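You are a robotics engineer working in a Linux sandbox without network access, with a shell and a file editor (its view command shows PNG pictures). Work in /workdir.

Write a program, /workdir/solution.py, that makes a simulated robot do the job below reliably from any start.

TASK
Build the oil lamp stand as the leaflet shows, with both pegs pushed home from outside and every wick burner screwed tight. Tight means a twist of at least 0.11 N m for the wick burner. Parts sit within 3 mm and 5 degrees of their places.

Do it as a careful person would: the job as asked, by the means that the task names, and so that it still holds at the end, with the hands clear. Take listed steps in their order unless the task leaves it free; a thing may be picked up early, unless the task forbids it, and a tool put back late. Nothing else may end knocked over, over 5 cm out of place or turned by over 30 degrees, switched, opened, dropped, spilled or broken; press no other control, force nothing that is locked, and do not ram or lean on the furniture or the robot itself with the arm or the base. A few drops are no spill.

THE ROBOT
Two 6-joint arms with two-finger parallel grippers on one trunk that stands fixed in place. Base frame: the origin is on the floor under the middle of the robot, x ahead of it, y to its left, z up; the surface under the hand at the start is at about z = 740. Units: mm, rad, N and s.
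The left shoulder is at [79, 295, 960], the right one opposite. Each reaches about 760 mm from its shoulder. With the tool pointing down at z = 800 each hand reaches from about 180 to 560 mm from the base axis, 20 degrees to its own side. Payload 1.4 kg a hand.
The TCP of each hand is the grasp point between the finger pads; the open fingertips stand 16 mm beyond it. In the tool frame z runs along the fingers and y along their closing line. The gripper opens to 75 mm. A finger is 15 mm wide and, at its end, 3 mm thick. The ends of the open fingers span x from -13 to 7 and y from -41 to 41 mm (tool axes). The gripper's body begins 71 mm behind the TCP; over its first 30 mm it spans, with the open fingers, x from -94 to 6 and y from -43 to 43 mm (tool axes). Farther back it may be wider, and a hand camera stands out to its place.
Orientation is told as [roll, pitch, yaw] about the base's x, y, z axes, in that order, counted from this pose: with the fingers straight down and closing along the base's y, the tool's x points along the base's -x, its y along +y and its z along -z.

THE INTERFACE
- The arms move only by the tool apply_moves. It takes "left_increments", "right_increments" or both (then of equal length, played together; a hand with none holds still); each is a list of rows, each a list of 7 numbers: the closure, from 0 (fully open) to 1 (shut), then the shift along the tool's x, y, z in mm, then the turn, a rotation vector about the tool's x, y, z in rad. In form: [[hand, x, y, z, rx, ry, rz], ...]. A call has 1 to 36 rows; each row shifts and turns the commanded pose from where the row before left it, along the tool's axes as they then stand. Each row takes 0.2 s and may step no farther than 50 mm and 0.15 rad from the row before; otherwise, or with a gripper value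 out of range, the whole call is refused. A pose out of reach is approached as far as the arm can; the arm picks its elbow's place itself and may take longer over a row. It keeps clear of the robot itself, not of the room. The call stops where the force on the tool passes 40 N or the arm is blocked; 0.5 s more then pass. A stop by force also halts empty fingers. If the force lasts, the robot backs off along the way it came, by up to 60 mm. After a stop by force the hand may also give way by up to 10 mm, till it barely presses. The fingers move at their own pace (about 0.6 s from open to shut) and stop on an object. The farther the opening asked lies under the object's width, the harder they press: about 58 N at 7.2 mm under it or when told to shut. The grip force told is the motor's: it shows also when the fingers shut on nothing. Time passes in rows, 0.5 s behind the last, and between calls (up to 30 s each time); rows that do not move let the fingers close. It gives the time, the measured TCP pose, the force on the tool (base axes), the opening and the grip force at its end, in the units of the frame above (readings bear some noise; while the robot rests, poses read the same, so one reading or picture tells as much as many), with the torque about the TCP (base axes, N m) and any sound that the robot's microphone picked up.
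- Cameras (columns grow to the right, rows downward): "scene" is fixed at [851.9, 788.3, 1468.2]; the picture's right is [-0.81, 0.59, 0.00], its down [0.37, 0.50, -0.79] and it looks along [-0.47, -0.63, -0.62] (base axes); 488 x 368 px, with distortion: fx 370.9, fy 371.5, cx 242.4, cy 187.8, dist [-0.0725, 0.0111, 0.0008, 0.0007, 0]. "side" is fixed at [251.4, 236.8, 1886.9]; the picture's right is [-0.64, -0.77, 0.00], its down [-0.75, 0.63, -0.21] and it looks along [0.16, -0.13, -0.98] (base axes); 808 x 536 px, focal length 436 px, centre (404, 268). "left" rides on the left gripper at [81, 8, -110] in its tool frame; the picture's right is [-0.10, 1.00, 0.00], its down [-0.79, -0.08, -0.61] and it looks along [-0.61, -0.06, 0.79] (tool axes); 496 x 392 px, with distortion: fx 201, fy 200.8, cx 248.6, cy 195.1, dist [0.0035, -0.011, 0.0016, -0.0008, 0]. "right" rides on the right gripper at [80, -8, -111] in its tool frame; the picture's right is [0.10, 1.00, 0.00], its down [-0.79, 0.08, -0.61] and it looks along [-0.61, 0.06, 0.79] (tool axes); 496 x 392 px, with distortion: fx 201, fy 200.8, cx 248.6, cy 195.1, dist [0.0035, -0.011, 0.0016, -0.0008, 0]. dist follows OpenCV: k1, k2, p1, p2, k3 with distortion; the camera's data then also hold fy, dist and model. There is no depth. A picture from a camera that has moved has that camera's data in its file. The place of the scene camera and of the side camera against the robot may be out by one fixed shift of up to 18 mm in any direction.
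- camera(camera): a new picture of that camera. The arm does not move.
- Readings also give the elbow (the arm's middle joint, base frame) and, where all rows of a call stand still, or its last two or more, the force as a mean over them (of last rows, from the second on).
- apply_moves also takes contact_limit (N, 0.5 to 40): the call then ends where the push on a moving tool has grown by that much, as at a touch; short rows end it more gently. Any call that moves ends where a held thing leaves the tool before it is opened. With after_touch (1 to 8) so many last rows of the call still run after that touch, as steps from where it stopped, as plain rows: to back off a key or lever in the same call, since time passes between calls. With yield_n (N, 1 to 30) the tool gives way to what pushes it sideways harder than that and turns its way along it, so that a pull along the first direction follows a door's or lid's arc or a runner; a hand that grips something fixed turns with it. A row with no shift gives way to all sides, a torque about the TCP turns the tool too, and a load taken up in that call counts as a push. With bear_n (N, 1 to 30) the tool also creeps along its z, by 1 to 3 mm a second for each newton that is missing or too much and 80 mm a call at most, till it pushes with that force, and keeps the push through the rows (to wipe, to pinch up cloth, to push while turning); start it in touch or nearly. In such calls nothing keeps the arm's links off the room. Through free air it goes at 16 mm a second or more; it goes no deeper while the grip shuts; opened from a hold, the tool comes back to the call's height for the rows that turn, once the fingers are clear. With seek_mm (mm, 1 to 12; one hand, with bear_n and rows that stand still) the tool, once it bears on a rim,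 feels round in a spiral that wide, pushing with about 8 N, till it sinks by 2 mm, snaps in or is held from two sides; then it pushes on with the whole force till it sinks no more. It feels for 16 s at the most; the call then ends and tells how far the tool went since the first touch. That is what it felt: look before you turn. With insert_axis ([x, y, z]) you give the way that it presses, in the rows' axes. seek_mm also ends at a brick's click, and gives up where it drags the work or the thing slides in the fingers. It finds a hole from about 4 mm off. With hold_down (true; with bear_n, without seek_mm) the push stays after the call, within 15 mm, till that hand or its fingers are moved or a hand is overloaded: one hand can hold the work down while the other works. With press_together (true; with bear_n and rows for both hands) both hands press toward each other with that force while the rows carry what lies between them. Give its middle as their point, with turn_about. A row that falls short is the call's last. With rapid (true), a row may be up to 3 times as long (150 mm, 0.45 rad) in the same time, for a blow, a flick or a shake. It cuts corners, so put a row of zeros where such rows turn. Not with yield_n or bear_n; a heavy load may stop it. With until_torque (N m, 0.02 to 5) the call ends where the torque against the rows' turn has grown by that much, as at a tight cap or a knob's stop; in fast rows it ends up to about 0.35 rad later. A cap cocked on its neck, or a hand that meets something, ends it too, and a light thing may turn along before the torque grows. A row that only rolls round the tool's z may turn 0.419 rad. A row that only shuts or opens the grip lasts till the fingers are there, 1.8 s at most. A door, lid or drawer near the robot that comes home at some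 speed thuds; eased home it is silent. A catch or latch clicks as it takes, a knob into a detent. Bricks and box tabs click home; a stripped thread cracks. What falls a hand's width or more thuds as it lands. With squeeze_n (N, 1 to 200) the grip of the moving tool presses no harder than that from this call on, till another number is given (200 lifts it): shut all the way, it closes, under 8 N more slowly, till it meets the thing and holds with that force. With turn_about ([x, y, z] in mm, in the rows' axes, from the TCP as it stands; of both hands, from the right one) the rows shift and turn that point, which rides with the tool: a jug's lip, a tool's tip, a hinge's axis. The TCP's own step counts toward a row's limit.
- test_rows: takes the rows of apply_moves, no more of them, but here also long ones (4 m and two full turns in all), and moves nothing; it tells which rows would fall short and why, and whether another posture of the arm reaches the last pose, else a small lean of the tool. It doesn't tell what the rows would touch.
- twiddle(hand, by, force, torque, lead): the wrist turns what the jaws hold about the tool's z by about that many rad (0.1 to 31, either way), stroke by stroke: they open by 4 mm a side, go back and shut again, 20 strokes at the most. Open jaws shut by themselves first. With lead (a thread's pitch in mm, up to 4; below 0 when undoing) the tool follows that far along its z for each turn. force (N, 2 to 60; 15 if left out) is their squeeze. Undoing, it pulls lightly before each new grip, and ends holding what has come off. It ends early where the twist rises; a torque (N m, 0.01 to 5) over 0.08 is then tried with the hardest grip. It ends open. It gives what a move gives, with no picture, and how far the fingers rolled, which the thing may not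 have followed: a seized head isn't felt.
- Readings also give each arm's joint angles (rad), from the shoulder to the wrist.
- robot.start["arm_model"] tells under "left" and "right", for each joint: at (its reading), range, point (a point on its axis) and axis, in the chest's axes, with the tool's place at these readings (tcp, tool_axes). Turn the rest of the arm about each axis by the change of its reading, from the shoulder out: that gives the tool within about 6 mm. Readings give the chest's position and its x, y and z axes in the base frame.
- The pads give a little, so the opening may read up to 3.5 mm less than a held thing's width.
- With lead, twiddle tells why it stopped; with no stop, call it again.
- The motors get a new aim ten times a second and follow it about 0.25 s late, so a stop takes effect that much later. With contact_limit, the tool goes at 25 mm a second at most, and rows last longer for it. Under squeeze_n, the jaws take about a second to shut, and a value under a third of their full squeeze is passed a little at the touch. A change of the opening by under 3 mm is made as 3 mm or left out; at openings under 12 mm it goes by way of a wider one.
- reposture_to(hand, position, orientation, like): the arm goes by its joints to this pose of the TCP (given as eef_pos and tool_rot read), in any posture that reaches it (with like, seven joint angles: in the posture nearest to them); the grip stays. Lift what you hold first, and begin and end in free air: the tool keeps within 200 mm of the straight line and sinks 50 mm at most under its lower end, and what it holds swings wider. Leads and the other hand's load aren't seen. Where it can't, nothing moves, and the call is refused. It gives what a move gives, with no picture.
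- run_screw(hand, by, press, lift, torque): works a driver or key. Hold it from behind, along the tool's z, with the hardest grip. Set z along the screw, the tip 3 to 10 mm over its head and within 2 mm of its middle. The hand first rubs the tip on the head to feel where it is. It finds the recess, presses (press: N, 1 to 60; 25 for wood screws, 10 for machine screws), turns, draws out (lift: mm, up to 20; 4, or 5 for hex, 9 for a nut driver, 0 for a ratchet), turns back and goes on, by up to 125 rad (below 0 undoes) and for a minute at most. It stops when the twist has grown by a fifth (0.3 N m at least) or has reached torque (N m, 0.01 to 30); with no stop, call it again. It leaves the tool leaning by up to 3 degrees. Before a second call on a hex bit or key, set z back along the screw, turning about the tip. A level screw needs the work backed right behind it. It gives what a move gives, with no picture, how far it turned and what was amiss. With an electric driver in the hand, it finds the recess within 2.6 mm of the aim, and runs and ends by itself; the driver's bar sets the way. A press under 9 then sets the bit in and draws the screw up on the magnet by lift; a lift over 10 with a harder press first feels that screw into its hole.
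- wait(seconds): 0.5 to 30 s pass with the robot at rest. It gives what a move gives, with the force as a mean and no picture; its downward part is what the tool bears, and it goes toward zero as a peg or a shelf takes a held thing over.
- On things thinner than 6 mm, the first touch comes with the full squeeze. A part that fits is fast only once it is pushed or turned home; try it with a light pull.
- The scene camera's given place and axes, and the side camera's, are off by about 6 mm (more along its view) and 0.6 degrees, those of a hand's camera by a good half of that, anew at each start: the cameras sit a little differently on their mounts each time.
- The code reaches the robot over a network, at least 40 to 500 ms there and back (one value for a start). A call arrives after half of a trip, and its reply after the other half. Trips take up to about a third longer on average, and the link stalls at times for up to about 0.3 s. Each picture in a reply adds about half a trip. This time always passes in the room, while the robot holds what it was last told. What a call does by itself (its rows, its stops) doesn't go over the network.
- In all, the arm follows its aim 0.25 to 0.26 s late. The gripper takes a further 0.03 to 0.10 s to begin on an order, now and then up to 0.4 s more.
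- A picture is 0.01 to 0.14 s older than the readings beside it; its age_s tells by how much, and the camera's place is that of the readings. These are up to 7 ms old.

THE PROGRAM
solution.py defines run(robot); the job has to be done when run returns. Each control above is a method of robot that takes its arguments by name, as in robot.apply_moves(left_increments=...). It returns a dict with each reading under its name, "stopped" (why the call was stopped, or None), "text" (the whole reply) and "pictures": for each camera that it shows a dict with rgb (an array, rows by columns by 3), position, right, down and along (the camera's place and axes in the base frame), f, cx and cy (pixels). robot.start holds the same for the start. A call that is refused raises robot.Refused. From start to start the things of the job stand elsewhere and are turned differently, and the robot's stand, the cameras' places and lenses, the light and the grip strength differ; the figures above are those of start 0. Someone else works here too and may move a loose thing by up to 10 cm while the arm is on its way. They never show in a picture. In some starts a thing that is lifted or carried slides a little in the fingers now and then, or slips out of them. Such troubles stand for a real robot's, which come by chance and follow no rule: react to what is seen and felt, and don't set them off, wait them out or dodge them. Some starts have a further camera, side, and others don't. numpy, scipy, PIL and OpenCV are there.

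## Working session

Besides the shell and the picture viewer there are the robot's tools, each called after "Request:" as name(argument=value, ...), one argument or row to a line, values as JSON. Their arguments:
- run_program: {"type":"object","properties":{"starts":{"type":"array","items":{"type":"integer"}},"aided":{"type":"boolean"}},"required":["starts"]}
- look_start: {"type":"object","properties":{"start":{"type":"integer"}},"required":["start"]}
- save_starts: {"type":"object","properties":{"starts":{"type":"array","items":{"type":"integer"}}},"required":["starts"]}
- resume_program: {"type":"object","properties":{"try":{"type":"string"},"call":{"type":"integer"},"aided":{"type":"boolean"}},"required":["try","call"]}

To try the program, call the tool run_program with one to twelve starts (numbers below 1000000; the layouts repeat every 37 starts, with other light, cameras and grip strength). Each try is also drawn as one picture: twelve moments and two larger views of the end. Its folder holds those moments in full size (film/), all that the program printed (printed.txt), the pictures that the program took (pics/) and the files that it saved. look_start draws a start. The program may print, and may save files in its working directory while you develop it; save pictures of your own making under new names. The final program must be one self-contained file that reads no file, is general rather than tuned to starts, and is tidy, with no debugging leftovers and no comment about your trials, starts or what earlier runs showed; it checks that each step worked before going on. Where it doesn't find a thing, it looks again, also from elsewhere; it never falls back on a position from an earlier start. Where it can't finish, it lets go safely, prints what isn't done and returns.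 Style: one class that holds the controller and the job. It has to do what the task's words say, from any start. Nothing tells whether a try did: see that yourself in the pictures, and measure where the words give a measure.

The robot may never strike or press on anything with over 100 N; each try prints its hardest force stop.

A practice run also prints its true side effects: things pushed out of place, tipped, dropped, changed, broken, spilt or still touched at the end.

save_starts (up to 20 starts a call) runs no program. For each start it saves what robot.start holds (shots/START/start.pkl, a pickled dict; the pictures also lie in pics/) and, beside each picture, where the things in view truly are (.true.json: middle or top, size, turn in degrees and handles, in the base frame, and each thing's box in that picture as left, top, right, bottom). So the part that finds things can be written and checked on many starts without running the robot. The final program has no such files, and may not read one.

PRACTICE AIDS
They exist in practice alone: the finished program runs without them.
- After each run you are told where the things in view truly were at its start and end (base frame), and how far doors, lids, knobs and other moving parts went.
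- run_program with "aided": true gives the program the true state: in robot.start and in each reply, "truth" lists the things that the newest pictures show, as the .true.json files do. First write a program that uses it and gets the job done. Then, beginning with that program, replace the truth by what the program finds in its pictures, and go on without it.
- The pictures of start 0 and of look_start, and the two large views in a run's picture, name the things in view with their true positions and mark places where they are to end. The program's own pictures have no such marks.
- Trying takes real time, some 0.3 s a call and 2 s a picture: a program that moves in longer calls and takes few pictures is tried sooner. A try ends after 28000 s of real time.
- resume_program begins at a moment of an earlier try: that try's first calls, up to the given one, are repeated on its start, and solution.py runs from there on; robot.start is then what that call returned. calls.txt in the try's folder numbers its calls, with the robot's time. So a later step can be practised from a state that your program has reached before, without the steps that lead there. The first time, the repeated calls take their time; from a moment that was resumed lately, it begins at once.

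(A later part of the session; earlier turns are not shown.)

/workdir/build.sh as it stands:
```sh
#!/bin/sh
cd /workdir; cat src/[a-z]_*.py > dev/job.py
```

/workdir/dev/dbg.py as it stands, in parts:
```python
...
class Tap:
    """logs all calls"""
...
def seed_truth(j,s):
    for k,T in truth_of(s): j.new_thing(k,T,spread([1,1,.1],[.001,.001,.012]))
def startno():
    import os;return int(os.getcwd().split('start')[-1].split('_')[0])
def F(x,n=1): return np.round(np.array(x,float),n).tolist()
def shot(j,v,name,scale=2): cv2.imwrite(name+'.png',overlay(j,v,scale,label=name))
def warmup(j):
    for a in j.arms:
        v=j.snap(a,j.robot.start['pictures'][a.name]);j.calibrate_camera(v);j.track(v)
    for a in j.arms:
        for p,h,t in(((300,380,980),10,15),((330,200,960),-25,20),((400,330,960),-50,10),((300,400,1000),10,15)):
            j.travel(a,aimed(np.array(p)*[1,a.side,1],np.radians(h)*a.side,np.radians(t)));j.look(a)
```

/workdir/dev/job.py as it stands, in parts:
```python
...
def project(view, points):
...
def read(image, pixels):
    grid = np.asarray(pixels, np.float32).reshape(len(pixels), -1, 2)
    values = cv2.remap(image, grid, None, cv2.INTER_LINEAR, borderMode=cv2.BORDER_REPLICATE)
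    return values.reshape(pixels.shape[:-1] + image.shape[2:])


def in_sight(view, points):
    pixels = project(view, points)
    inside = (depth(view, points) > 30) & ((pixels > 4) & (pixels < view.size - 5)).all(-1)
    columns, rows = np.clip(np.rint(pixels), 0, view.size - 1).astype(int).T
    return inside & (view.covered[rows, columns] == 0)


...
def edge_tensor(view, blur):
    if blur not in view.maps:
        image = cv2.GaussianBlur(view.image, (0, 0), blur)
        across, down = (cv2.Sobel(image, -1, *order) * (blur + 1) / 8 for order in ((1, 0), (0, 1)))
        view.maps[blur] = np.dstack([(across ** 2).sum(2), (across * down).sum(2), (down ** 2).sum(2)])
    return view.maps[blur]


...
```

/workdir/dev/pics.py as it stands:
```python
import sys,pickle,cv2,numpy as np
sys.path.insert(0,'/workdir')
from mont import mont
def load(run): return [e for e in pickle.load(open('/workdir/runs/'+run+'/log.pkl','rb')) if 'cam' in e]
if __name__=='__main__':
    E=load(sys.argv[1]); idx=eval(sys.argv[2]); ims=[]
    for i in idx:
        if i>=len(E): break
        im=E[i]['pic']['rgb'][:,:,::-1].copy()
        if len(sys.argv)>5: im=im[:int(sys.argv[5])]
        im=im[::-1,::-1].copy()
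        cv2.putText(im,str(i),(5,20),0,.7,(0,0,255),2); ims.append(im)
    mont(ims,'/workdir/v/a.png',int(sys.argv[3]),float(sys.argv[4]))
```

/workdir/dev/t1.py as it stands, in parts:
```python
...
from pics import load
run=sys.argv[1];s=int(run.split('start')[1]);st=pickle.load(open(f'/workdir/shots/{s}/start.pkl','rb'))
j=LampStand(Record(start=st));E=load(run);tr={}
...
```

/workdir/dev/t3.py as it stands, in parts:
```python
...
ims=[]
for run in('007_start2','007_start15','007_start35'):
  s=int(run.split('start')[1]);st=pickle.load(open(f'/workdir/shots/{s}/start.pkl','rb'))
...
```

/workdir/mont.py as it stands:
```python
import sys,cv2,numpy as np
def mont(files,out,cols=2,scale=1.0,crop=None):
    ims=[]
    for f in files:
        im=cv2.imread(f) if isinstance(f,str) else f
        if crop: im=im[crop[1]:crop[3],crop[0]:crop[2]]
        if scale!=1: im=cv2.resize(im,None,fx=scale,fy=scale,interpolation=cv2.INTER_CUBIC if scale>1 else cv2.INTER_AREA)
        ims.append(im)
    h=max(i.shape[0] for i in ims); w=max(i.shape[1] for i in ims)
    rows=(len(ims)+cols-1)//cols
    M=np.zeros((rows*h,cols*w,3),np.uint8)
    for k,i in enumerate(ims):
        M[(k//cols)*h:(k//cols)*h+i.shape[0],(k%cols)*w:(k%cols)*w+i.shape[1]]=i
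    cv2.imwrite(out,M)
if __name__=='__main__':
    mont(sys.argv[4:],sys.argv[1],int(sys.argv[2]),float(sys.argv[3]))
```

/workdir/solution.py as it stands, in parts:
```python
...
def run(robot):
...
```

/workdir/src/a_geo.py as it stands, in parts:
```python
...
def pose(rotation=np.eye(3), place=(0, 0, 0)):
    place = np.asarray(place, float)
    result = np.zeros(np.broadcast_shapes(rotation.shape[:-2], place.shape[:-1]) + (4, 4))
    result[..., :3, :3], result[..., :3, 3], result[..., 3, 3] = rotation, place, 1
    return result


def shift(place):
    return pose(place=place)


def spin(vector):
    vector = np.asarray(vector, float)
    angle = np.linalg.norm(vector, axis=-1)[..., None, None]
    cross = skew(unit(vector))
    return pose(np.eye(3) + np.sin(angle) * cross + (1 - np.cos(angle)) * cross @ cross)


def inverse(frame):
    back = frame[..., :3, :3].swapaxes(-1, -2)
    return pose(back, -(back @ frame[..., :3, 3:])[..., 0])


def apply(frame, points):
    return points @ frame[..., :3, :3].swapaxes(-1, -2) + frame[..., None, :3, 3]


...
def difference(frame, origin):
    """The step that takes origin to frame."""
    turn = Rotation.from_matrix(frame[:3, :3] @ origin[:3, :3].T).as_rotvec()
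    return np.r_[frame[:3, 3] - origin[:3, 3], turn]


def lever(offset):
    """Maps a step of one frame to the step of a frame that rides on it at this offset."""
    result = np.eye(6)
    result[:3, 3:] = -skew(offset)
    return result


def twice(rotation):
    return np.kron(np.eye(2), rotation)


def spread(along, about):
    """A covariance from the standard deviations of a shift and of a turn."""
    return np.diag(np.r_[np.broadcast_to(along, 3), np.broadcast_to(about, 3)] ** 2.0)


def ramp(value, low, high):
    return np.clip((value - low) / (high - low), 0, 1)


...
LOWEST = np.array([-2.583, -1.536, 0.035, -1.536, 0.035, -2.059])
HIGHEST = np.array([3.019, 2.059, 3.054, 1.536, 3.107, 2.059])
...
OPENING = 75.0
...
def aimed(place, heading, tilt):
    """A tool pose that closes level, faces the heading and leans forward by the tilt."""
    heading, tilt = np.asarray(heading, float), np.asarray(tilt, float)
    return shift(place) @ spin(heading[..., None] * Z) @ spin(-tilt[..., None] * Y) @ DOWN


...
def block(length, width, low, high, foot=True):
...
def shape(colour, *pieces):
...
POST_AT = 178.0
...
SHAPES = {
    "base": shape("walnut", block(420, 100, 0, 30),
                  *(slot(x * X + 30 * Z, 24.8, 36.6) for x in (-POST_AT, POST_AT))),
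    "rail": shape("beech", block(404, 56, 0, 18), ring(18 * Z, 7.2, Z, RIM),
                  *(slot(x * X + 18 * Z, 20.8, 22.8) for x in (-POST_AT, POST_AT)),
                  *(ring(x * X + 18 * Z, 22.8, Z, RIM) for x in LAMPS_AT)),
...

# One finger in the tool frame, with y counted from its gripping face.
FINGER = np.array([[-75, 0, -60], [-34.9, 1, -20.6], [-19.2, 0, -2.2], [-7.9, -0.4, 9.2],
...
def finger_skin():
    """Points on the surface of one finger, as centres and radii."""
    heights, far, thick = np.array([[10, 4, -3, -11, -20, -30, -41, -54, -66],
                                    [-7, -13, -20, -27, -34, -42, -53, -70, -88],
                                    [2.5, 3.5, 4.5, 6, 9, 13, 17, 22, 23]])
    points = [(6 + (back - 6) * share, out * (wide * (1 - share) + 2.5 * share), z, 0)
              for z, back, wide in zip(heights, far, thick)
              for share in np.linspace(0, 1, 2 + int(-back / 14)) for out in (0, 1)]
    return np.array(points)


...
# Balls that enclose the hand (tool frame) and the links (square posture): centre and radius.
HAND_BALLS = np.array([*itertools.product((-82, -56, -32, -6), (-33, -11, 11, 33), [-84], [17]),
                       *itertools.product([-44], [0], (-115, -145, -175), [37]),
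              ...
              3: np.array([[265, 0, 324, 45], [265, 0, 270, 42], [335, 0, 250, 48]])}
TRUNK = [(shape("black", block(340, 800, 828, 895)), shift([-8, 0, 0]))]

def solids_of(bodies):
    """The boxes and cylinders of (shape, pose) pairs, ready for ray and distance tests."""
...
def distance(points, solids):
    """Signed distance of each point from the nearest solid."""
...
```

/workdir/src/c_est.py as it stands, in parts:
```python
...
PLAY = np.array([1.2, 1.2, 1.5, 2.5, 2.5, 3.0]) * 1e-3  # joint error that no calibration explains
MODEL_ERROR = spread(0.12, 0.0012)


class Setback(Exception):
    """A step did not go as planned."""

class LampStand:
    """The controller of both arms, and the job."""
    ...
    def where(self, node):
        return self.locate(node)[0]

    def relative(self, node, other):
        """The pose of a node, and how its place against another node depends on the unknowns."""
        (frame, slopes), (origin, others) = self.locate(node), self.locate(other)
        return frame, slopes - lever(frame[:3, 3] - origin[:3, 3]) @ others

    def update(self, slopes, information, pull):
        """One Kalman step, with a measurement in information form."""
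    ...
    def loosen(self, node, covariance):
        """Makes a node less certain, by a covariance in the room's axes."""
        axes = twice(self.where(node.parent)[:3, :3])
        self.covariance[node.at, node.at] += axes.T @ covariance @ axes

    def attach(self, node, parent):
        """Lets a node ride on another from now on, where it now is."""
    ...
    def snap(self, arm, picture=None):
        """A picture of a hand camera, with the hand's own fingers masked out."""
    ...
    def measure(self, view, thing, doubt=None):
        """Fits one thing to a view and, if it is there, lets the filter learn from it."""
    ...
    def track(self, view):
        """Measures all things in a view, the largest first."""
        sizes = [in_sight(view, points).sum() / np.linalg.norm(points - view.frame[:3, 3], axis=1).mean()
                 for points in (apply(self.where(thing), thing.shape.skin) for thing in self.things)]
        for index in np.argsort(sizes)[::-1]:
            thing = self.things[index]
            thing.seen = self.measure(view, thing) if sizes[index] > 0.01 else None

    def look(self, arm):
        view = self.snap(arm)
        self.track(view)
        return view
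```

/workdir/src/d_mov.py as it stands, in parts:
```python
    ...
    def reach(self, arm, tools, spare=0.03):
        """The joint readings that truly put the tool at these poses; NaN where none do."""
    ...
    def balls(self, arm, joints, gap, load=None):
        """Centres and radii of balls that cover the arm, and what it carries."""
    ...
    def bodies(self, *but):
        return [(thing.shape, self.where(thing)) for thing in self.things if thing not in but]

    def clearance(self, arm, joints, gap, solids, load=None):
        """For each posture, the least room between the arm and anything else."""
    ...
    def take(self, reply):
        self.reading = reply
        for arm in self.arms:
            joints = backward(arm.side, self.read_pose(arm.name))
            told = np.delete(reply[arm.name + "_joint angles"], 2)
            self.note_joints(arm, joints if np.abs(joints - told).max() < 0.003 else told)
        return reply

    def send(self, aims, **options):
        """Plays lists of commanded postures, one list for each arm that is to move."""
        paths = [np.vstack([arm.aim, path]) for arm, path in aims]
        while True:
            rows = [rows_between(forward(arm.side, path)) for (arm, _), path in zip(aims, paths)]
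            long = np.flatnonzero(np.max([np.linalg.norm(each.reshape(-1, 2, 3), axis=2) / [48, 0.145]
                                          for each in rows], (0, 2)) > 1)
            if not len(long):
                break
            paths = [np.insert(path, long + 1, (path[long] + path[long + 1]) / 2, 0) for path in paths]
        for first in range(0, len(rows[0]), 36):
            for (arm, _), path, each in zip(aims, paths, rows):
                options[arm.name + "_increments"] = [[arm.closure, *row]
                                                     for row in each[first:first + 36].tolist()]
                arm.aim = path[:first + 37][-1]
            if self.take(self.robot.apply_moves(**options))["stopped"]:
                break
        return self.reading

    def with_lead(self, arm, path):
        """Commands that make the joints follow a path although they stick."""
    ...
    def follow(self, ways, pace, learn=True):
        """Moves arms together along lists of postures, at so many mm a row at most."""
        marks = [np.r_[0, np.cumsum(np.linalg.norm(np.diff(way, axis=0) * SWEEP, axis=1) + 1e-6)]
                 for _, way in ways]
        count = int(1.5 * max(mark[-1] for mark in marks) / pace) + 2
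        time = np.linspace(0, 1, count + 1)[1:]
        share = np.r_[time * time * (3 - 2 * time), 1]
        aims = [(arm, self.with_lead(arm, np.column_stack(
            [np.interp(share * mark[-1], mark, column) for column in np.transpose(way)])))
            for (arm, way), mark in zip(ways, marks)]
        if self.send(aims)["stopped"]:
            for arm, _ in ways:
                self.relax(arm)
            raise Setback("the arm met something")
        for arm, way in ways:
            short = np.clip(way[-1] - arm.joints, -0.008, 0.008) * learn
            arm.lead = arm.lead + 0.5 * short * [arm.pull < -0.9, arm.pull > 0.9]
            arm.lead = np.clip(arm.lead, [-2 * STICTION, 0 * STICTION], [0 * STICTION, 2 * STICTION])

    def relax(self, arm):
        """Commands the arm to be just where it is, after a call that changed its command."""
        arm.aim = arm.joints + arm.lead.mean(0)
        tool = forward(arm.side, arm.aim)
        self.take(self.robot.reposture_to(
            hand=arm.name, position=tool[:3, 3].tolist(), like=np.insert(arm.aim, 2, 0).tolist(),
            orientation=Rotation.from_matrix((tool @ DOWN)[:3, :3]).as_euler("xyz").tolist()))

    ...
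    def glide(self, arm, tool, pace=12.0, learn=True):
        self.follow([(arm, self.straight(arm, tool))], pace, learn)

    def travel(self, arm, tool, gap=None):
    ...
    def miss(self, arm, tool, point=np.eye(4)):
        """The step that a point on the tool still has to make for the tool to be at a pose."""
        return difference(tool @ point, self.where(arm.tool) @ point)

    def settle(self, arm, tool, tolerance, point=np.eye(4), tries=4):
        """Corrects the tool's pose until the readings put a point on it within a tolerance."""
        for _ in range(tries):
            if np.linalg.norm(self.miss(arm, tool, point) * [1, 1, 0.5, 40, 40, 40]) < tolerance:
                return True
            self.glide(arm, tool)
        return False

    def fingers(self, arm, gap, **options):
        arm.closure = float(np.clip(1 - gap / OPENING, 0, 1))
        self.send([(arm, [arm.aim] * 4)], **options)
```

```bash
cd /workdir
head -36 runs/009_start6/printed.txt | cut -c1-170
```

```text
0 [[-1.1, 0.5, -1.1], [-0.6, -1.2, -0.7], [0.9, 0.2, 2.1]]
1 [[-0.6, -0.4, -0.4], [0.9, -0.9, 1.9], [0.1, -0.3, 0.5]]
2 [[1.3, 0.5, -0.9], [0.2, 0.5, -1.1], [-0.1, 0.1, 0.3]]
3 [[-0.5, -0.4, 0.5], [-0.2, 0.5, -0.0], [-0.0, -0.9, 0.5]]
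4 [[-0.2, 0.2, 0.3], [0.4, -0.6, 0.2], [0.4, 0.3, 0.9]]
5 [[-0.3, 0.0, 0.5], [-0.4, -1.1, -0.4], [-0.7, 0.4, -0.1]]
6 [[0.8, 0.7, 0.2], [-0.6, 0.4, 0.2], [0.9, 0.8, -0.6]]
7 [[-0.5, -0.6, -0.3], [-0.4, -0.4, -1.2], [0.2, -0.6, 1.2]]
8 [[-0.0, 0.2, -0.2], [0.1, 0.5, -0.4], [-0.1, -0.3, -0.3]]
9 [[-0.5, 0.2, 0.8], [0.3, -0.1, 0.9], [0.2, -0.7, 0.6]]
10 [[-1.0, -0.7, 0.1], [-0.0, -0.8, 0.4], [0.3, 0.9, 0.7]]
11 [[0.3, -0.3, 0.7], [-0.2, 0.2, 0.3], [0.4, 0.2, 1.0]]
12 [[0.2, 0.3, -0.5], [-0.2, -0.9, 0.6], [0.7, 0.3, -1.2]]
13 [[0.2, -0.1, 0.4], [-0.2, 0.1, -0.4], [0.8, 0.0, 0.5]]
joint err mrad [1.66 1.98 3.64 3.12 2.04 1.71] lead [[ -4.11 -23.06 -18.22 -10.46 -10.56  -9.43]
 [  5.67  18.98   6.69  10.46   7.53   7.47]]
754 [328.7, 298.7, 754.2] f [-0.8, 0.4, 1.9] [0.04, 0.03, -0.06] dq [1.0, 17.0, -8.0, -10.0, -7.0, 5.0] None
751 [329.0, 299.9, 754.0] f [-2.1, -1.3, 4.2] [0.03, -0.03, 0.02] dq [-3.0, 25.0, -7.0, -21.0, 8.0, -6.0] None
748 [328.7, 298.6, 753.6] f [-0.2, -0.1, 9.5] [-0.03, -0.04, 0.02] dq [1.0, 34.0, 7.0, -31.0, 6.0, 3.0] None
745 [328.8, 300.0, 753.5] f [-0.1, -0.7, 9.6] [-0.01, -0.01, 0.01] dq [-3.0, 43.0, 8.0, -42.0, 4.0, -1.0] None
742 [328.9, 298.9, 753.2] f [-0.3, -0.8, 13.6] [-0.05, -0.03, -0.05] dq [2.0, 51.0, 10.0, -52.0, 6.0, 4.0] None
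735 [328.7, 299.9, 752.5] f [-1.5, -1.3, 19.2] [0.01, -0.09, 0.02] dq [-3.0, 70.0, 14.0, -78.0, 4.0, -5.0] None
725 [329.1, 298.9, 751.8] f [-3.5, 0.4, 27.7] [-0.07, -0.15, -0.02] dq [2.0, 94.0, 27.0, -124.0, 7.0, 5.0] None
715 [327.3, 300.2, 748.8] f [-1.9, -1.0, 33.3] [0.0, -0.21, 0.02] dq [-4.0, 112.0, 34.0, -164.0, 3.0, -7.0] None
705 [329.6, 300.3, 754.0] f [-1.6, 0.3, 5.7] [0.02, 0.03, -0.01] dq [3.0, 157.0, 47.0, -222.0, -6.0, 2.0] stopped in row 3 (left hand): the force on the tool passed its l
seen [330.3, 301.0, 754.7]
754 [324.0, 299.9, 795.9] f [-0.1, 0.1, 2.3] [0.0, 0.1, 0.02] dq [6.0, 282.0, 97.0, -396.0, -0.0, 1.0] None
751 [323.8, 300.0, 793.4] f [-0.1, -0.3, 2.6] [0.04, 0.06, 0.03] dq [0.0, 289.0, 97.0, -406.0, -11.0, -3.0] None
748 [323.8, 300.3, 789.9] f [0.1, -0.4, 2.8] [-0.03, 0.02, 0.06] dq [10.0, 290.0, 95.0, -407.0, 4.0, -2.0] None
745 [322.8, 300.1, 787.3] f [0.3, 0.0, 2.5] [-0.02, 0.04, -0.03] dq [9.0, 302.0, 85.0, -406.0, 7.0, 4.0] None
742 [323.2, 300.1, 785.2] f [-0.4, 0.8, 2.8] [-0.04, 0.03, -0.01] dq [8.0, 309.0, 85.0, -415.0, 5.0, 1.0] None
735 [322.0, 300.1, 777.0] f [0.2, 0.3, 1.9] [0.03, 0.07, 0.02] dq [8.0, 317.0, 69.0, -406.0, -1.0, 6.0] None
725 [321.7, 299.9, 767.4] f [-1.0, 0.5, 1.6] [0.0, 0.04, 0.03] dq [7.0, 330.0, 62.0, -417.0, 5.0, 7.0] None
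715 [320.0, 299.8, 757.6] f [-0.3, -0.4, 1.2] [0.02, 0.05, 0.01] dq [3.0, 346.0, 42.0, -414.0, -4.0, 2.0] None
705 [320.9, 300.6, 754.3] f [-2.4, -0.1, 5.3] [0.0, 0.02, 0.02] dq [10.0, 393.0, 36.0, -451.0, 7.0, 7.0] stopped in row 3 (left hand): the force on the tool passed its li
seen [321.3, 300.0, 755.0]
```

```bash
cd /workdir; cat > dev/t4.py <<'E'
from dbg import *
from pics import load
x,z=np.meshgrid(np.arange(60,220,1.),np.arange(930,720,-1.));A=np.zeros(x.shape);N=A+1e-3
for run in('007_start2','007_start15'):
  s=int(run.split('start')[1]);st=pickle.load(open(f'/workdir/shots/{s}/start.pkl','rb'))
  j=LampStand(Record(start=st));seed_truth(j,s)
  for i,e in enumerate(load(run)):
    arm=j.arms[e['cam']=='right'];j.reading=e['o'];v=j.snap(arm,e['pic']);j.track(v);g=edge_tensor(v,1.);g=np.sqrt(g[...,0]+g[...,2]);g=g/(g+10)
    for y in range(-300,301,100):
        P=np.stack([x,x*0+y,z],-1).reshape(-1,3);m=in_sight(v,P).reshape(x.shape);A+=read(g,project(v,P).reshape(x.shape+(2,)))*m;N+=m
A=A/np.maximum(N,10);pk=np.argwhere((A==ndimage.maximum_filter(A,15))&(A>.25));print([(x[a,b],z[a,b],round(A[a,b],2)) for a,b in pk])
cv2.imwrite('/workdir/v/a.png',cv2.resize((A/A.max()*255).astype(np.uint8),None,fx=2,fy=2))
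E
python dev/t4.py
```

```text
[(np.float64(97.0), np.float64(930.0), np.float64(0.52)), (np.float64(117.0), np.float64(928.0), np.float64(0.4)), (np.float64(133.0), np.float64(928.0), np.float64(0.38)), (np.float64(64.0), np.float64(917.0), np.float64(0.47)), (np.float64(209.0), np.float64(914.0), np.float64(0.39)), (np.float64(193.0), np.float64(912.0), np.float64(0.36)), (np.float64(112.0), np.float64(906.0), np.float64(0.35)), (np.float64(150.0), np.float64(905.0), np.float64(0.33)), (np.float64(177.0), np.float64(902.0), np.float64(0.34)), (np.float64(132.0), np.float64(901.0), np.float64(0.34)), (np.float64(113.0), np.float64(896.0), np.float64(0.35)), (np.float64(94.0), np.float64(895.0), np.float64(0.43)), (np.float64(206.0), np.float64(890.0), np.float64(0.4)), (np.float64(141.0), np.float64(884.0), np.float64(0.31)), (np.float64(113.0), np.float64(883.0), np.float64(0.34)), (np.float64(163.0), np.float64(859.0), np.float64(0.71)), (np.float64(78.0), np.float64(854.0), np.float64(0.28)), (np.float64(60.0), np.float64(852.0), np.float64(0.28)), (np.float64(215.0), np.float64(848.0), np.float64(0.37)), (np.float64(96.0), np.float64(830.0), np.float64(0.3)), (np.float64(196.0), np.float64(830.0), np.float64(0.48)), (np.float64(88.0), np.float64(825.0), np.float64(0.3)), (np.float64(219.0), np.float64(825.0), np.float64(0.38)), (np.float64(163.0), np.float64(795.0), np.float64(0.82)), (np.float64(186.0), np.float64(738.0), np.float64(0.88)), (np.float64(64.0), np.float64(735.0), np.float64(0.26)), (np.float64(99.0), np.float64(724.0), np.float64(0.32)), (np.float64(117.0), np.float64(723.0), np.float64(0.35)), (np.float64(219.0), np.float64(723.0), np.float64(0.55)), (np.float64(145.0), np.float64(722.0), np.float64(0.35)), (np.float64(85.0), np.float64(721.0), np.float64(0.3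))]
```

View /workdir/v/a.png

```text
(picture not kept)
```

```bash
cd /workdir
python - <<'E'
s=open('src/a_geo.py').read()
s=s.replace('''TRUNK = [(shape("black", block(340, 800, 828, 895)), shift([-8, 0, 0]))]''','''TRUNK = [(shape("black", block(326, 800, 795, 860)), np.eye(4))]''')
s=s.replace('''[[10, 4, -3, -11, -20, -30, -41, -54, -66],
                                    [-7, -13, -20, -27, -34, -42, -53, -70, -88],
                                    [2.5, 3.5, 4.5, 6, 9, 13, 17, 22, 23]]''','''[[14.5, 6, -3, -11, -20, -30, -41, -54, -66],
                                    [-9, -13, -20, -27, -34, -42, -53, -70, -88],
                                    [3, 3.5, 4.5, 6, 9, 13, 17, 22, 23]]''')
s=s.replace("(-33, -11, 11, 33), [-84], [17])","(-29, -10, 10, 29), [-85], [16])")
s=s.replace('''# One finger in the tool frame''','''PINCH = np.array([-1, 0, 8])  # the point of the tool that takes hold


def grips(*families):
    """Tool poses in a part's frame, from rows of heading, width, place and cost."""
    tilts = np.radians(np.arange(-180, 180, 10))
    return [Record(frame=spin(np.radians(heading) * Z) @ aimed(place, 0, tilt) @ shift(-PINCH),
                   width=width, cost=cost)
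            for heading, width, place, cost in families for tilt in tilts]


def turns(count):
    return spin(np.arange(count)[:, None] * 2 * np.pi / count * Z)


GRIPS = {
    "post": grips((0, 36, 48 * Z, 0), (90, 24, 48 * Z, 0), (0, 22, 85 * Z, 0.6), (90, 20, 85 * Z, 0.6)),
    "peg": grips(*((0, 16, [x, 0, z], abs(x) / 5 + abs(z - 42) / 10)
                   for x in (-3.5, -1.5, 1.5, 3.5) for z in (42, 47))),
    "green": grips((0, 44, 22 * Z, 0), (0, 44, 31 * Z, 0.4)),
    "burner": grips((0, 30, 10 * Z, 0), (0, 30, 12.5 * Z, 0.5)),
    "chimney": grips((0, 38, 34 * Z, 0), (0, 38, 48 * Z, 0.4)),
    "finial": grips(*((heading, 14, z * Z, abs(z - 80) / 60)
                      for heading in range(0, 180, 15) for z in (60, 85, 110))),
}
GRIPS["yellow"] = GRIPS["green"]
SYMMETRIES = {kind: turns({"post": 2, "finial": 2, "peg": 4, "rail": 2, "base": 2}.get(kind, 24))
              for kind in SHAPES}

# One finger in the tool frame''')
open('src/a_geo.py','w').write(s)
s=open('src/d_mov.py').read()
s=s.replace('''            if self.take(self.robot.apply_moves(**options))["stopped"]:
                break
''','''            if self.take(self.robot.apply_moves(**options))["stopped"]:
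                for arm, _ in aims:
                    self.relax(arm)
                return False
''').replace('''        return self.reading

    def with_lead''','''        return True

    def with_lead''').replace('''        if self.send(aims)["stopped"]:
            for arm, _ in ways:
                self.relax(arm)
''','''        if not self.send(aims):
''')
open('src/d_mov.py','w').write(s)
E
cat > src/e_grip.py <<'E'
    # ------------------------------------------------------------ choosing grips

    def rate(self, arm, kind, frame, bodies, slack):
        """The cost of each grip, under each symmetry, on a part at a pose among other bodies."""
        choices, symmetries = GRIPS[kind], SYMMETRIES[kind]
        tools = frame @ symmetries @ np.array([grip.frame for grip in choices])[:, None]
        widths = np.array([grip.width for grip in choices])[:, None]
        costs = np.full(tools.shape[:2], np.inf)
        joints = self.reach(arm, np.stack([tools, tools @ shift(-18 * Z), tools @ shift(-STANDOFF * Z),
                                           shift(22 * Z) @ tools]))
        able = np.isfinite(joints[..., 0]).all(0) & (tools[..., 2, 2] < -0.1)
        near = [(form, at) for form, at in bodies + TRUNK
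                if distance(frame[None, :3, 3], solids_of([(form, at)]))[0] < 330]
        others, itself = solids_of(near), solids_of([(SHAPES[kind], frame)])
        for width in np.unique(widths):
            chosen = able & (widths == width)
            postures, gap = joints[:, chosen], min(width + 2 * slack, OPENING)
            fingers = self.balls(arm, postures[:3], gap)
            shut = self.balls(arm, postures[0], width + 1.5)
            fits = np.ones(chosen.sum(), bool)
            for (centres, radii), least in ((fingers, 2), (shut, 0)):
                room = distance(centres.reshape(-1, 3), itself).reshape(centres.shape[:-1]) - radii
                fits &= (room.min(-1) > least).all(tuple(range(room.ndim - 2)))
            chosen[chosen], postures = fits, postures[:, fits]
            room = self.clearance(arm, postures, gap, others).min(0)
            spare = np.minimum(postures[0] - LOWEST, HIGHEST - postures[0]).min(-1)
            costs[chosen] = np.where(room > 1.5, 4 / np.maximum(room, 1) + 0.12 / spare
                                     + 2 * ramp(postures[0, :, 2], 1.0, 0.4) ** 2
                                     + 0.3 * postures[0, :, 5] ** 2, np.inf)
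        lean = np.arctan2(-tools[..., 2, 0], -tools[..., 2, 2])
        return costs + 2 * (lean - 0.2) ** 2 + np.array([grip.cost for grip in choices])[:, None]

    def transfers(self, thing, start, ends, bodies):
        """The best way for each arm to take a thing from one pose to each of some others."""
        plans = []
        for arm in self.arms:
            taking = self.rate(arm, thing.kind, start, bodies, 9)
            for end in ends if np.isfinite(taking).any() else ():
                leaving = self.rate(arm, thing.kind, end, bodies, 5)
                total = taking.min(1) + leaving.min(1)
                best, symmetries = total.argmin(), SYMMETRIES[thing.kind]
                if np.isfinite(total[best]):
                    plans.append(Record(cost=total[best], arm=arm, thing=thing, end=end,
                                        grip=GRIPS[thing.kind][best],
                                        taken=symmetries[taking[best].argmin()],
                                        left=symmetries[leaving[best].argmin()]))
        return sorted(plans, key=lambda plan: plan.cost)

    # ------------------------------------------------------------ taking and carrying

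    def sight(self, arm, thing, doubt):
        """Takes a picture in which a thing has to be found, if need be a little out of place."""
        view = self.look(arm)
        if not (thing.seen and thing.seen.good):
            thing.seen = self.measure(view, thing, doubt)
        return bool(thing.seen and thing.seen.good)

    def in_tool_axes(self, arm, covariance, thing):
        """A covariance about the point of pinch in the tool's axes, as one of a thing's pose."""
        tool = self.where(arm.tool)
        change = lever(self.where(thing)[:3, 3] - apply(tool, PINCH[None])[0]) @ twice(tool[:3, :3])
        return change @ covariance @ change.T

    def pick(self, plan):
        arm, thing, grip = plan.arm, plan.thing, plan.grip
        thing.frame = thing.frame @ plan.taken
        gap = min(grip.width + 18, OPENING)
        self.travel(arm, self.where(thing) @ grip.frame @ shift(-STANDOFF * Z), gap)
        if not self.sight(arm, thing, spread([5, 5, 0], [0, 0, 0.1])):
            raise Setback("the %s is not where it was" % thing.kind)
        self.glide(arm, self.where(thing) @ grip.frame @ shift(-STANDOFF * Z))
        self.glide(arm, self.where(thing) @ grip.frame @ shift(-12 * Z))
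        self.look(arm)
        self.settle(arm, self.where(thing) @ grip.frame, 1.5, shift(PINCH), tries=3)
        self.fingers(arm, 0, squeeze_n=SQUEEZE[thing.kind])
        if not grip.width - 4.5 < self.gap(arm) < grip.width + 2:
            raise Setback("the fingers missed the %s" % thing.kind)
        self.hold(arm, thing, grip)
        self.look(arm)
        self.glide(arm, shift(22 * Z) @ self.where(arm.tool))

    def hold(self, arm, thing, grip):
        """Notes that the fingers have shut on a thing, and so have centred and squared it."""
        self.attach(thing, arm.tool)
        self.loosen(thing, self.in_tool_axes(arm, spread([0.7, 3, 0.3], [0.04, 0.006, 0.06]), thing))
        arm.load = thing
        seat = inverse(grip.frame)
        offset = difference(seat @ grip.frame @ shift(PINCH), thing.frame @ grip.frame @ shift(PINCH))
        slopes = np.zeros((6, len(self.covariance)))
        slopes[:, thing.at] = lever(PINCH - thing.frame[:3, 3])
        information = np.diag([0, 1 / 0.4 ** 2, 0, 1 / 0.01 ** 2, 0, 1 / 0.01 ** 2])
        self.update(slopes, information, information @ offset)

    def check_load(self, arm):
        """Looks how the carried thing now sits between the fingers."""
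        thing = arm.load
        if self.gap(arm) < 5:
            raise Setback("the %s slipped out" % thing.kind)
        self.loosen(thing, self.in_tool_axes(arm, spread([0.3, 0.05, 0.3], [0.002, 0.006, 0.002]), thing))
        if not self.sight(arm, thing, self.in_tool_axes(arm, spread([4, 0.3, 4], [0.01, 0.15, 0.01]), thing)):
            raise Setback("the %s is not seen in the hand" % thing.kind)

    def carrying(self, arm, frame):
        """The tool pose that brings the carried thing to a pose."""
        return frame @ inverse(arm.load.frame)

    def align(self, arm, target, tolerance, rounds=4):
        """Brings the carried thing to a pose that a function gives, by sight."""
        for _ in range(rounds):
            self.check_load(arm)
            if self.settle(arm, self.carrying(arm, target()), tolerance, arm.load.frame, tries=4) == 0:
                return

E
python - <<'E'
s=open('/workdir/src/d_mov.py').read()
a=s.index("    def settle");b=s.index("    def fingers")
s=s[:a]+'''    def settle(self, arm, tool, tolerance, point=np.eye(4), tries=4):
        """Corrects the tool's pose till a point on it is within a tolerance; counts the moves."""
        for count in range(tries):
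            if np.linalg.norm(self.miss(arm, tool, point) * [1, 1, 0.5, 25, 25, 25]) < tolerance:
                return count
            self.glide(arm, tool)
        return tries

'''+s[b:]
open('/workdir/src/d_mov.py','w').write(s)
s=open('/workdir/src/c_est.py').read()
s=s.replace("MODEL_ERROR = spread(0.12, 0.0012)\n",'''MODEL_ERROR = spread(0.12, 0.0012)
STANDOFF = 45.0
SQUEEZE = {"post": 40, "rail": 45, "peg": 45, "green": 25, "yellow": 25, "burner": 30, "chimney": 12,
           "finial": 35}
''')
open('/workdir/src/c_est.py','w').write(s)
E
./build.sh
cat >> dev/dbg.py <<'E'
def save(j,name):
    r=j.robot;pickle.dump(({k:v for k,v in vars(j).items() if k!='robot'}),open(f'ck_{name}.pkl','wb'));print('CK',name,'call',r.n+getattr(j,'n0',0),'t',j.reading['clock'])
def restore(robot,path,cls=None):
    j=(cls or LampStand).__new__((cls or LampStand));j.__dict__.update(pickle.load(open(path,'rb')));j.robot=Tap(robot);return j
def sd(j,a,b): 
    _,J=j.relative(a,b);return F(np.sqrt(np.diag(J@j.covariance@J.T))*[1,1,1,1e3,1e3,1e3],2)
def D(a,b): return F(difference(a,b)*[1,1,1,57.3,57.3,57.3])
def txt(o): return ' | '.join(l for l in o['text'].split('\n') if not l.startswith(('left_','right_','chest','clock')))[:300]
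E
cat > solution.py <<'E'
import sys;sys.path.insert(0,'/workdir/dev')
from dbg import *
def run(robot):
    j=LampStand(Tap(robot));seed_truth(j,startno());warmup(j);base=j.things[0];save(j,'0')
    for n,post in enumerate([t for t in j.things if t.kind=='post']):
        x=POST_AT*np.sign((j.where(post)[:3,3]-j.where(base)[:3,3])@j.where(base)[:3,0]);L=shift([x,0,30]);t0=time.time()
        p=j.transfers(post,j.where(post),[j.where(base)@L@shift(-16*Z)],j.bodies(post))[0];a=p.arm;print(a.name,p.cost,p.grip.width,F(j.where(post)@p.taken@p.grip.frame,2)[2],'plan s',time.time()-t0)
        j.pick(p);print('gap',j.gap(a),j.reading[a.name+'_finger_force'],D(post.frame,inverse(p.grip.frame)),sd(j,post,a.camera))
        tg=lambda h:j.where(base)@L@p.left@shift(h*Z)
        j.travel(a,j.carrying(a,tg(22)));j.check_load(a);j.align(a,lambda:tg(3),.5);v=j.look(a);shot(j,v,f'hover{n}');print('hover',D(j.where(post),tg(0)),sd(j,post,base),post.seen.support);save(j,f'h{n}')
        for h in(-3,-8,-16,-24):
            j.glide(a,j.carrying(a,tg(h)),6,learn=False);print(h,D(j.where(post),tg(0)),F(j.reading[a.name+'_force']))
            if difference(j.where(post),tg(0))[2]>h+4: break
        if difference(j.where(post),tg(0))[2]>-3:
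            j.relax(a);o=j.take(robot.apply_moves(**{a.name+'_increments':[[1,0,0,0,0,0,0]]*3},bear_n=12,seek_mm=3,insert_axis=(-j.where(a.tool)[2,:3]).tolist()));j.robot.n+=1;print(txt(o),D(j.where(post),tg(0)),o['clock']);j.relax(a)
        j.check_load(a);print('in',D(j.where(post),tg(0)))
        j.fingers(a,p.grip.width+12);j.attach(post,base);a.load=None;j.loosen(post,spread([1,1,4],.02));j.glide(a,j.where(a.tool)@shift(-45*Z));v=j.look(a);shot(j,v,f'done{n}');print('done',D(j.where(post),tg(0)),post.seen.support)
        j.travel(a,aimed([280,420*a.side,1000],.2*a.side,.25))
    save(j,'posts')
E
```

```text
(no output)
```

Request:
run_program(
  starts=[27],
)

```text
start 27: the program ran to its end; ended at 171 s after 96 calls; force stops 0; side effects: none; picture: runs/010_start27/film.png
truly, at the start (base frame, mm): lamp stand base middle [401.0, -47.0, 755.0], turned -90.0 degrees; lamp rail middle [300.0, -20.0, 749.0], turned -92.0 degrees; stand post middle [316.0, 224.0, 796.0], turned -20.0 degrees; locking peg middle [212.0, -50.0, 748.0], turned -75.0 degrees; stand post middle [397.0, -314.0, 796.0], turned 55.0 degrees; locking peg middle [229.0, -229.0, 748.0], turned -103.0 degrees; green oil lamp middle [525.0, 415.0, 766.0], turned 46.0 degrees; glass chimney middle [283.0, 304.0, 771.0], turned -35.0 degrees; yellow oil lamp middle [458.0, 250.0, 766.0], turned 118.0 degrees; glass chimney middle [378.0, 328.0, 771.0], turned 41.0 degrees; yellow oil lamp middle [346.0, -500.0, 766.0], turned 47.0 degrees; glass chimney middle [622.0, -275.0, 771.0], turned 49.0 degrees; green oil lamp middle [332.0, -379.0, 766.0], turned 2.0 degrees; glass chimney middle [524.0, -120.0, 771.0], turned -1.0 degrees; crescent finial middle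 [288.0, -270.0, 828.0], turned -131.0 degrees; wick burner middle [404.0, 445.0, 757.0], turned -91.0 degrees
truly, at the end (base frame, mm): lamp stand base middle [401.0, -47.0, 755.0], turned -90.0 degrees; lamp rail middle [300.0, -20.0, 749.0], turned -92.0 degrees; stand post middle [401.0, 130.0, 804.0], turned -90.0 degrees; locking peg middle [212.0, -50.0, 748.0], turned -75.0 degrees; stand post middle [401.0, -225.0, 804.0], turned 90.0 degrees; locking peg middle [229.0, -229.0, 748.0], turned -103.0 degrees; green oil lamp middle [525.0, 415.0, 766.0], turned 46.0 degrees; glass chimney middle [283.0, 304.0, 771.0], turned -35.0 degrees; yellow oil lamp middle [458.0, 250.0, 766.0], turned 118.0 degrees; glass chimney middle [378.0, 328.0, 771.0], turned 41.0 degrees; yellow oil lamp middle [346.0, -500.0, 766.0], turned 47.0 degrees; glass chimney middle [622.0, -275.0, 771.0], turned 49.0 degrees; green oil lamp middle [332.0, -379.0, 766.0], turned 2.0 degrees; glass chimney middle [524.0, -120.0, 771.0], turned -1.0 degrees; crescent finial middle [288.0, -270.0, 828.0], turned -131.0 degrees; wick burner middle [404.0, 445.0, 757.0], turned -91.0 degrees
CK 0 call 16 t 38.1
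left 0.9501266377006223 36 [-0.17, 0.0, -0.98, 795.65] plan s 0.09331917762756348
gap 35.4 35.5 [-1.1, -0.2, -1.1, -0.0, 0.4, -0.0] [0.48, 0.34, 0.28, 3.68, 4.76, 10.25]
hover [1.4, -1.9, 3.1, -0.2, -0.4, -0.2] [0.25, 0.37, 0.5, 4.61, 2.58, 7.92] 0.9484854537359256
CK h0 call 48 t 86.1
-3 [0.3, -0.2, -2.1, 0.0, 0.2, -0.1] [1.0, 0.1, 2.6]
-8 [-0.1, 0.2, -8.6, 0.0, -0.0, -0.1] [0.7, 0.5, 1.1]
-16 [-0.5, -0.1, -15.8, 0.0, 0.2, -0.0] [0.2, 0.4, 1.0]
-24 [-0.2, 0.6, -22.6, 0.2, 0.2, -0.0] [-0.3, 1.7, 4.5]
in [0.5, -1.3, -22.3, 0.0, -0.1, -0.0]
done [0.5, -0.1, -22.7, 0.4, 0.3, 0.1] 0.859004638727763
right 1.3344537906941931 36 [-0.17, -0.0, -0.98, 795.67] plan s 0.07985401153564453
gap 35.4 35.0 [-1.0, -0.2, -1.5, 0.3, -0.1, -0.0] [0.33, 0.41, 0.3, 4.19, 3.99, 10.02]
hover [0.1, -0.6, 3.0, -0.1, 0.1, -0.1] [0.23, 0.4, 0.48, 5.29, 2.38, 8.58] 0.8703354336503829
CK h1 call 86 t 147.1
-3 [0.6, 2.1, -1.1, 0.4, -0.2, 0.0] [-0.4, -0.5, 1.5]
-8 [0.9, 0.4, -1.6, 0.2, -0.3, -0.0] [-0.8, 0.6, 6.6]
right joints allow a turn about the tool's z of: [3.491, -0.698] | the right tool went since the first touch: [-0.1, 1.1, -20.8] | stopped in row 3 (right hand): it sank and bears again, or is held from two sides; the commanded pose is now the measured one [0.2, 3.0, -21.5, 0.2, 0.0, 0.0] 158.9
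in [0.2, 1.6, -21.7, -0.1, 0.1, 0.1]
done [0.3, 2.4, -24.3, 0.5, -0.0, 0.1] 0.9097434931102313
CK posts call 96 t 171.3
```

```bash
cd /workdir
python mont.py v/a.png 2 0.9 runs/010_start27/{hover0,done0,hover1,done1}.png
```

```text
(no output)
```

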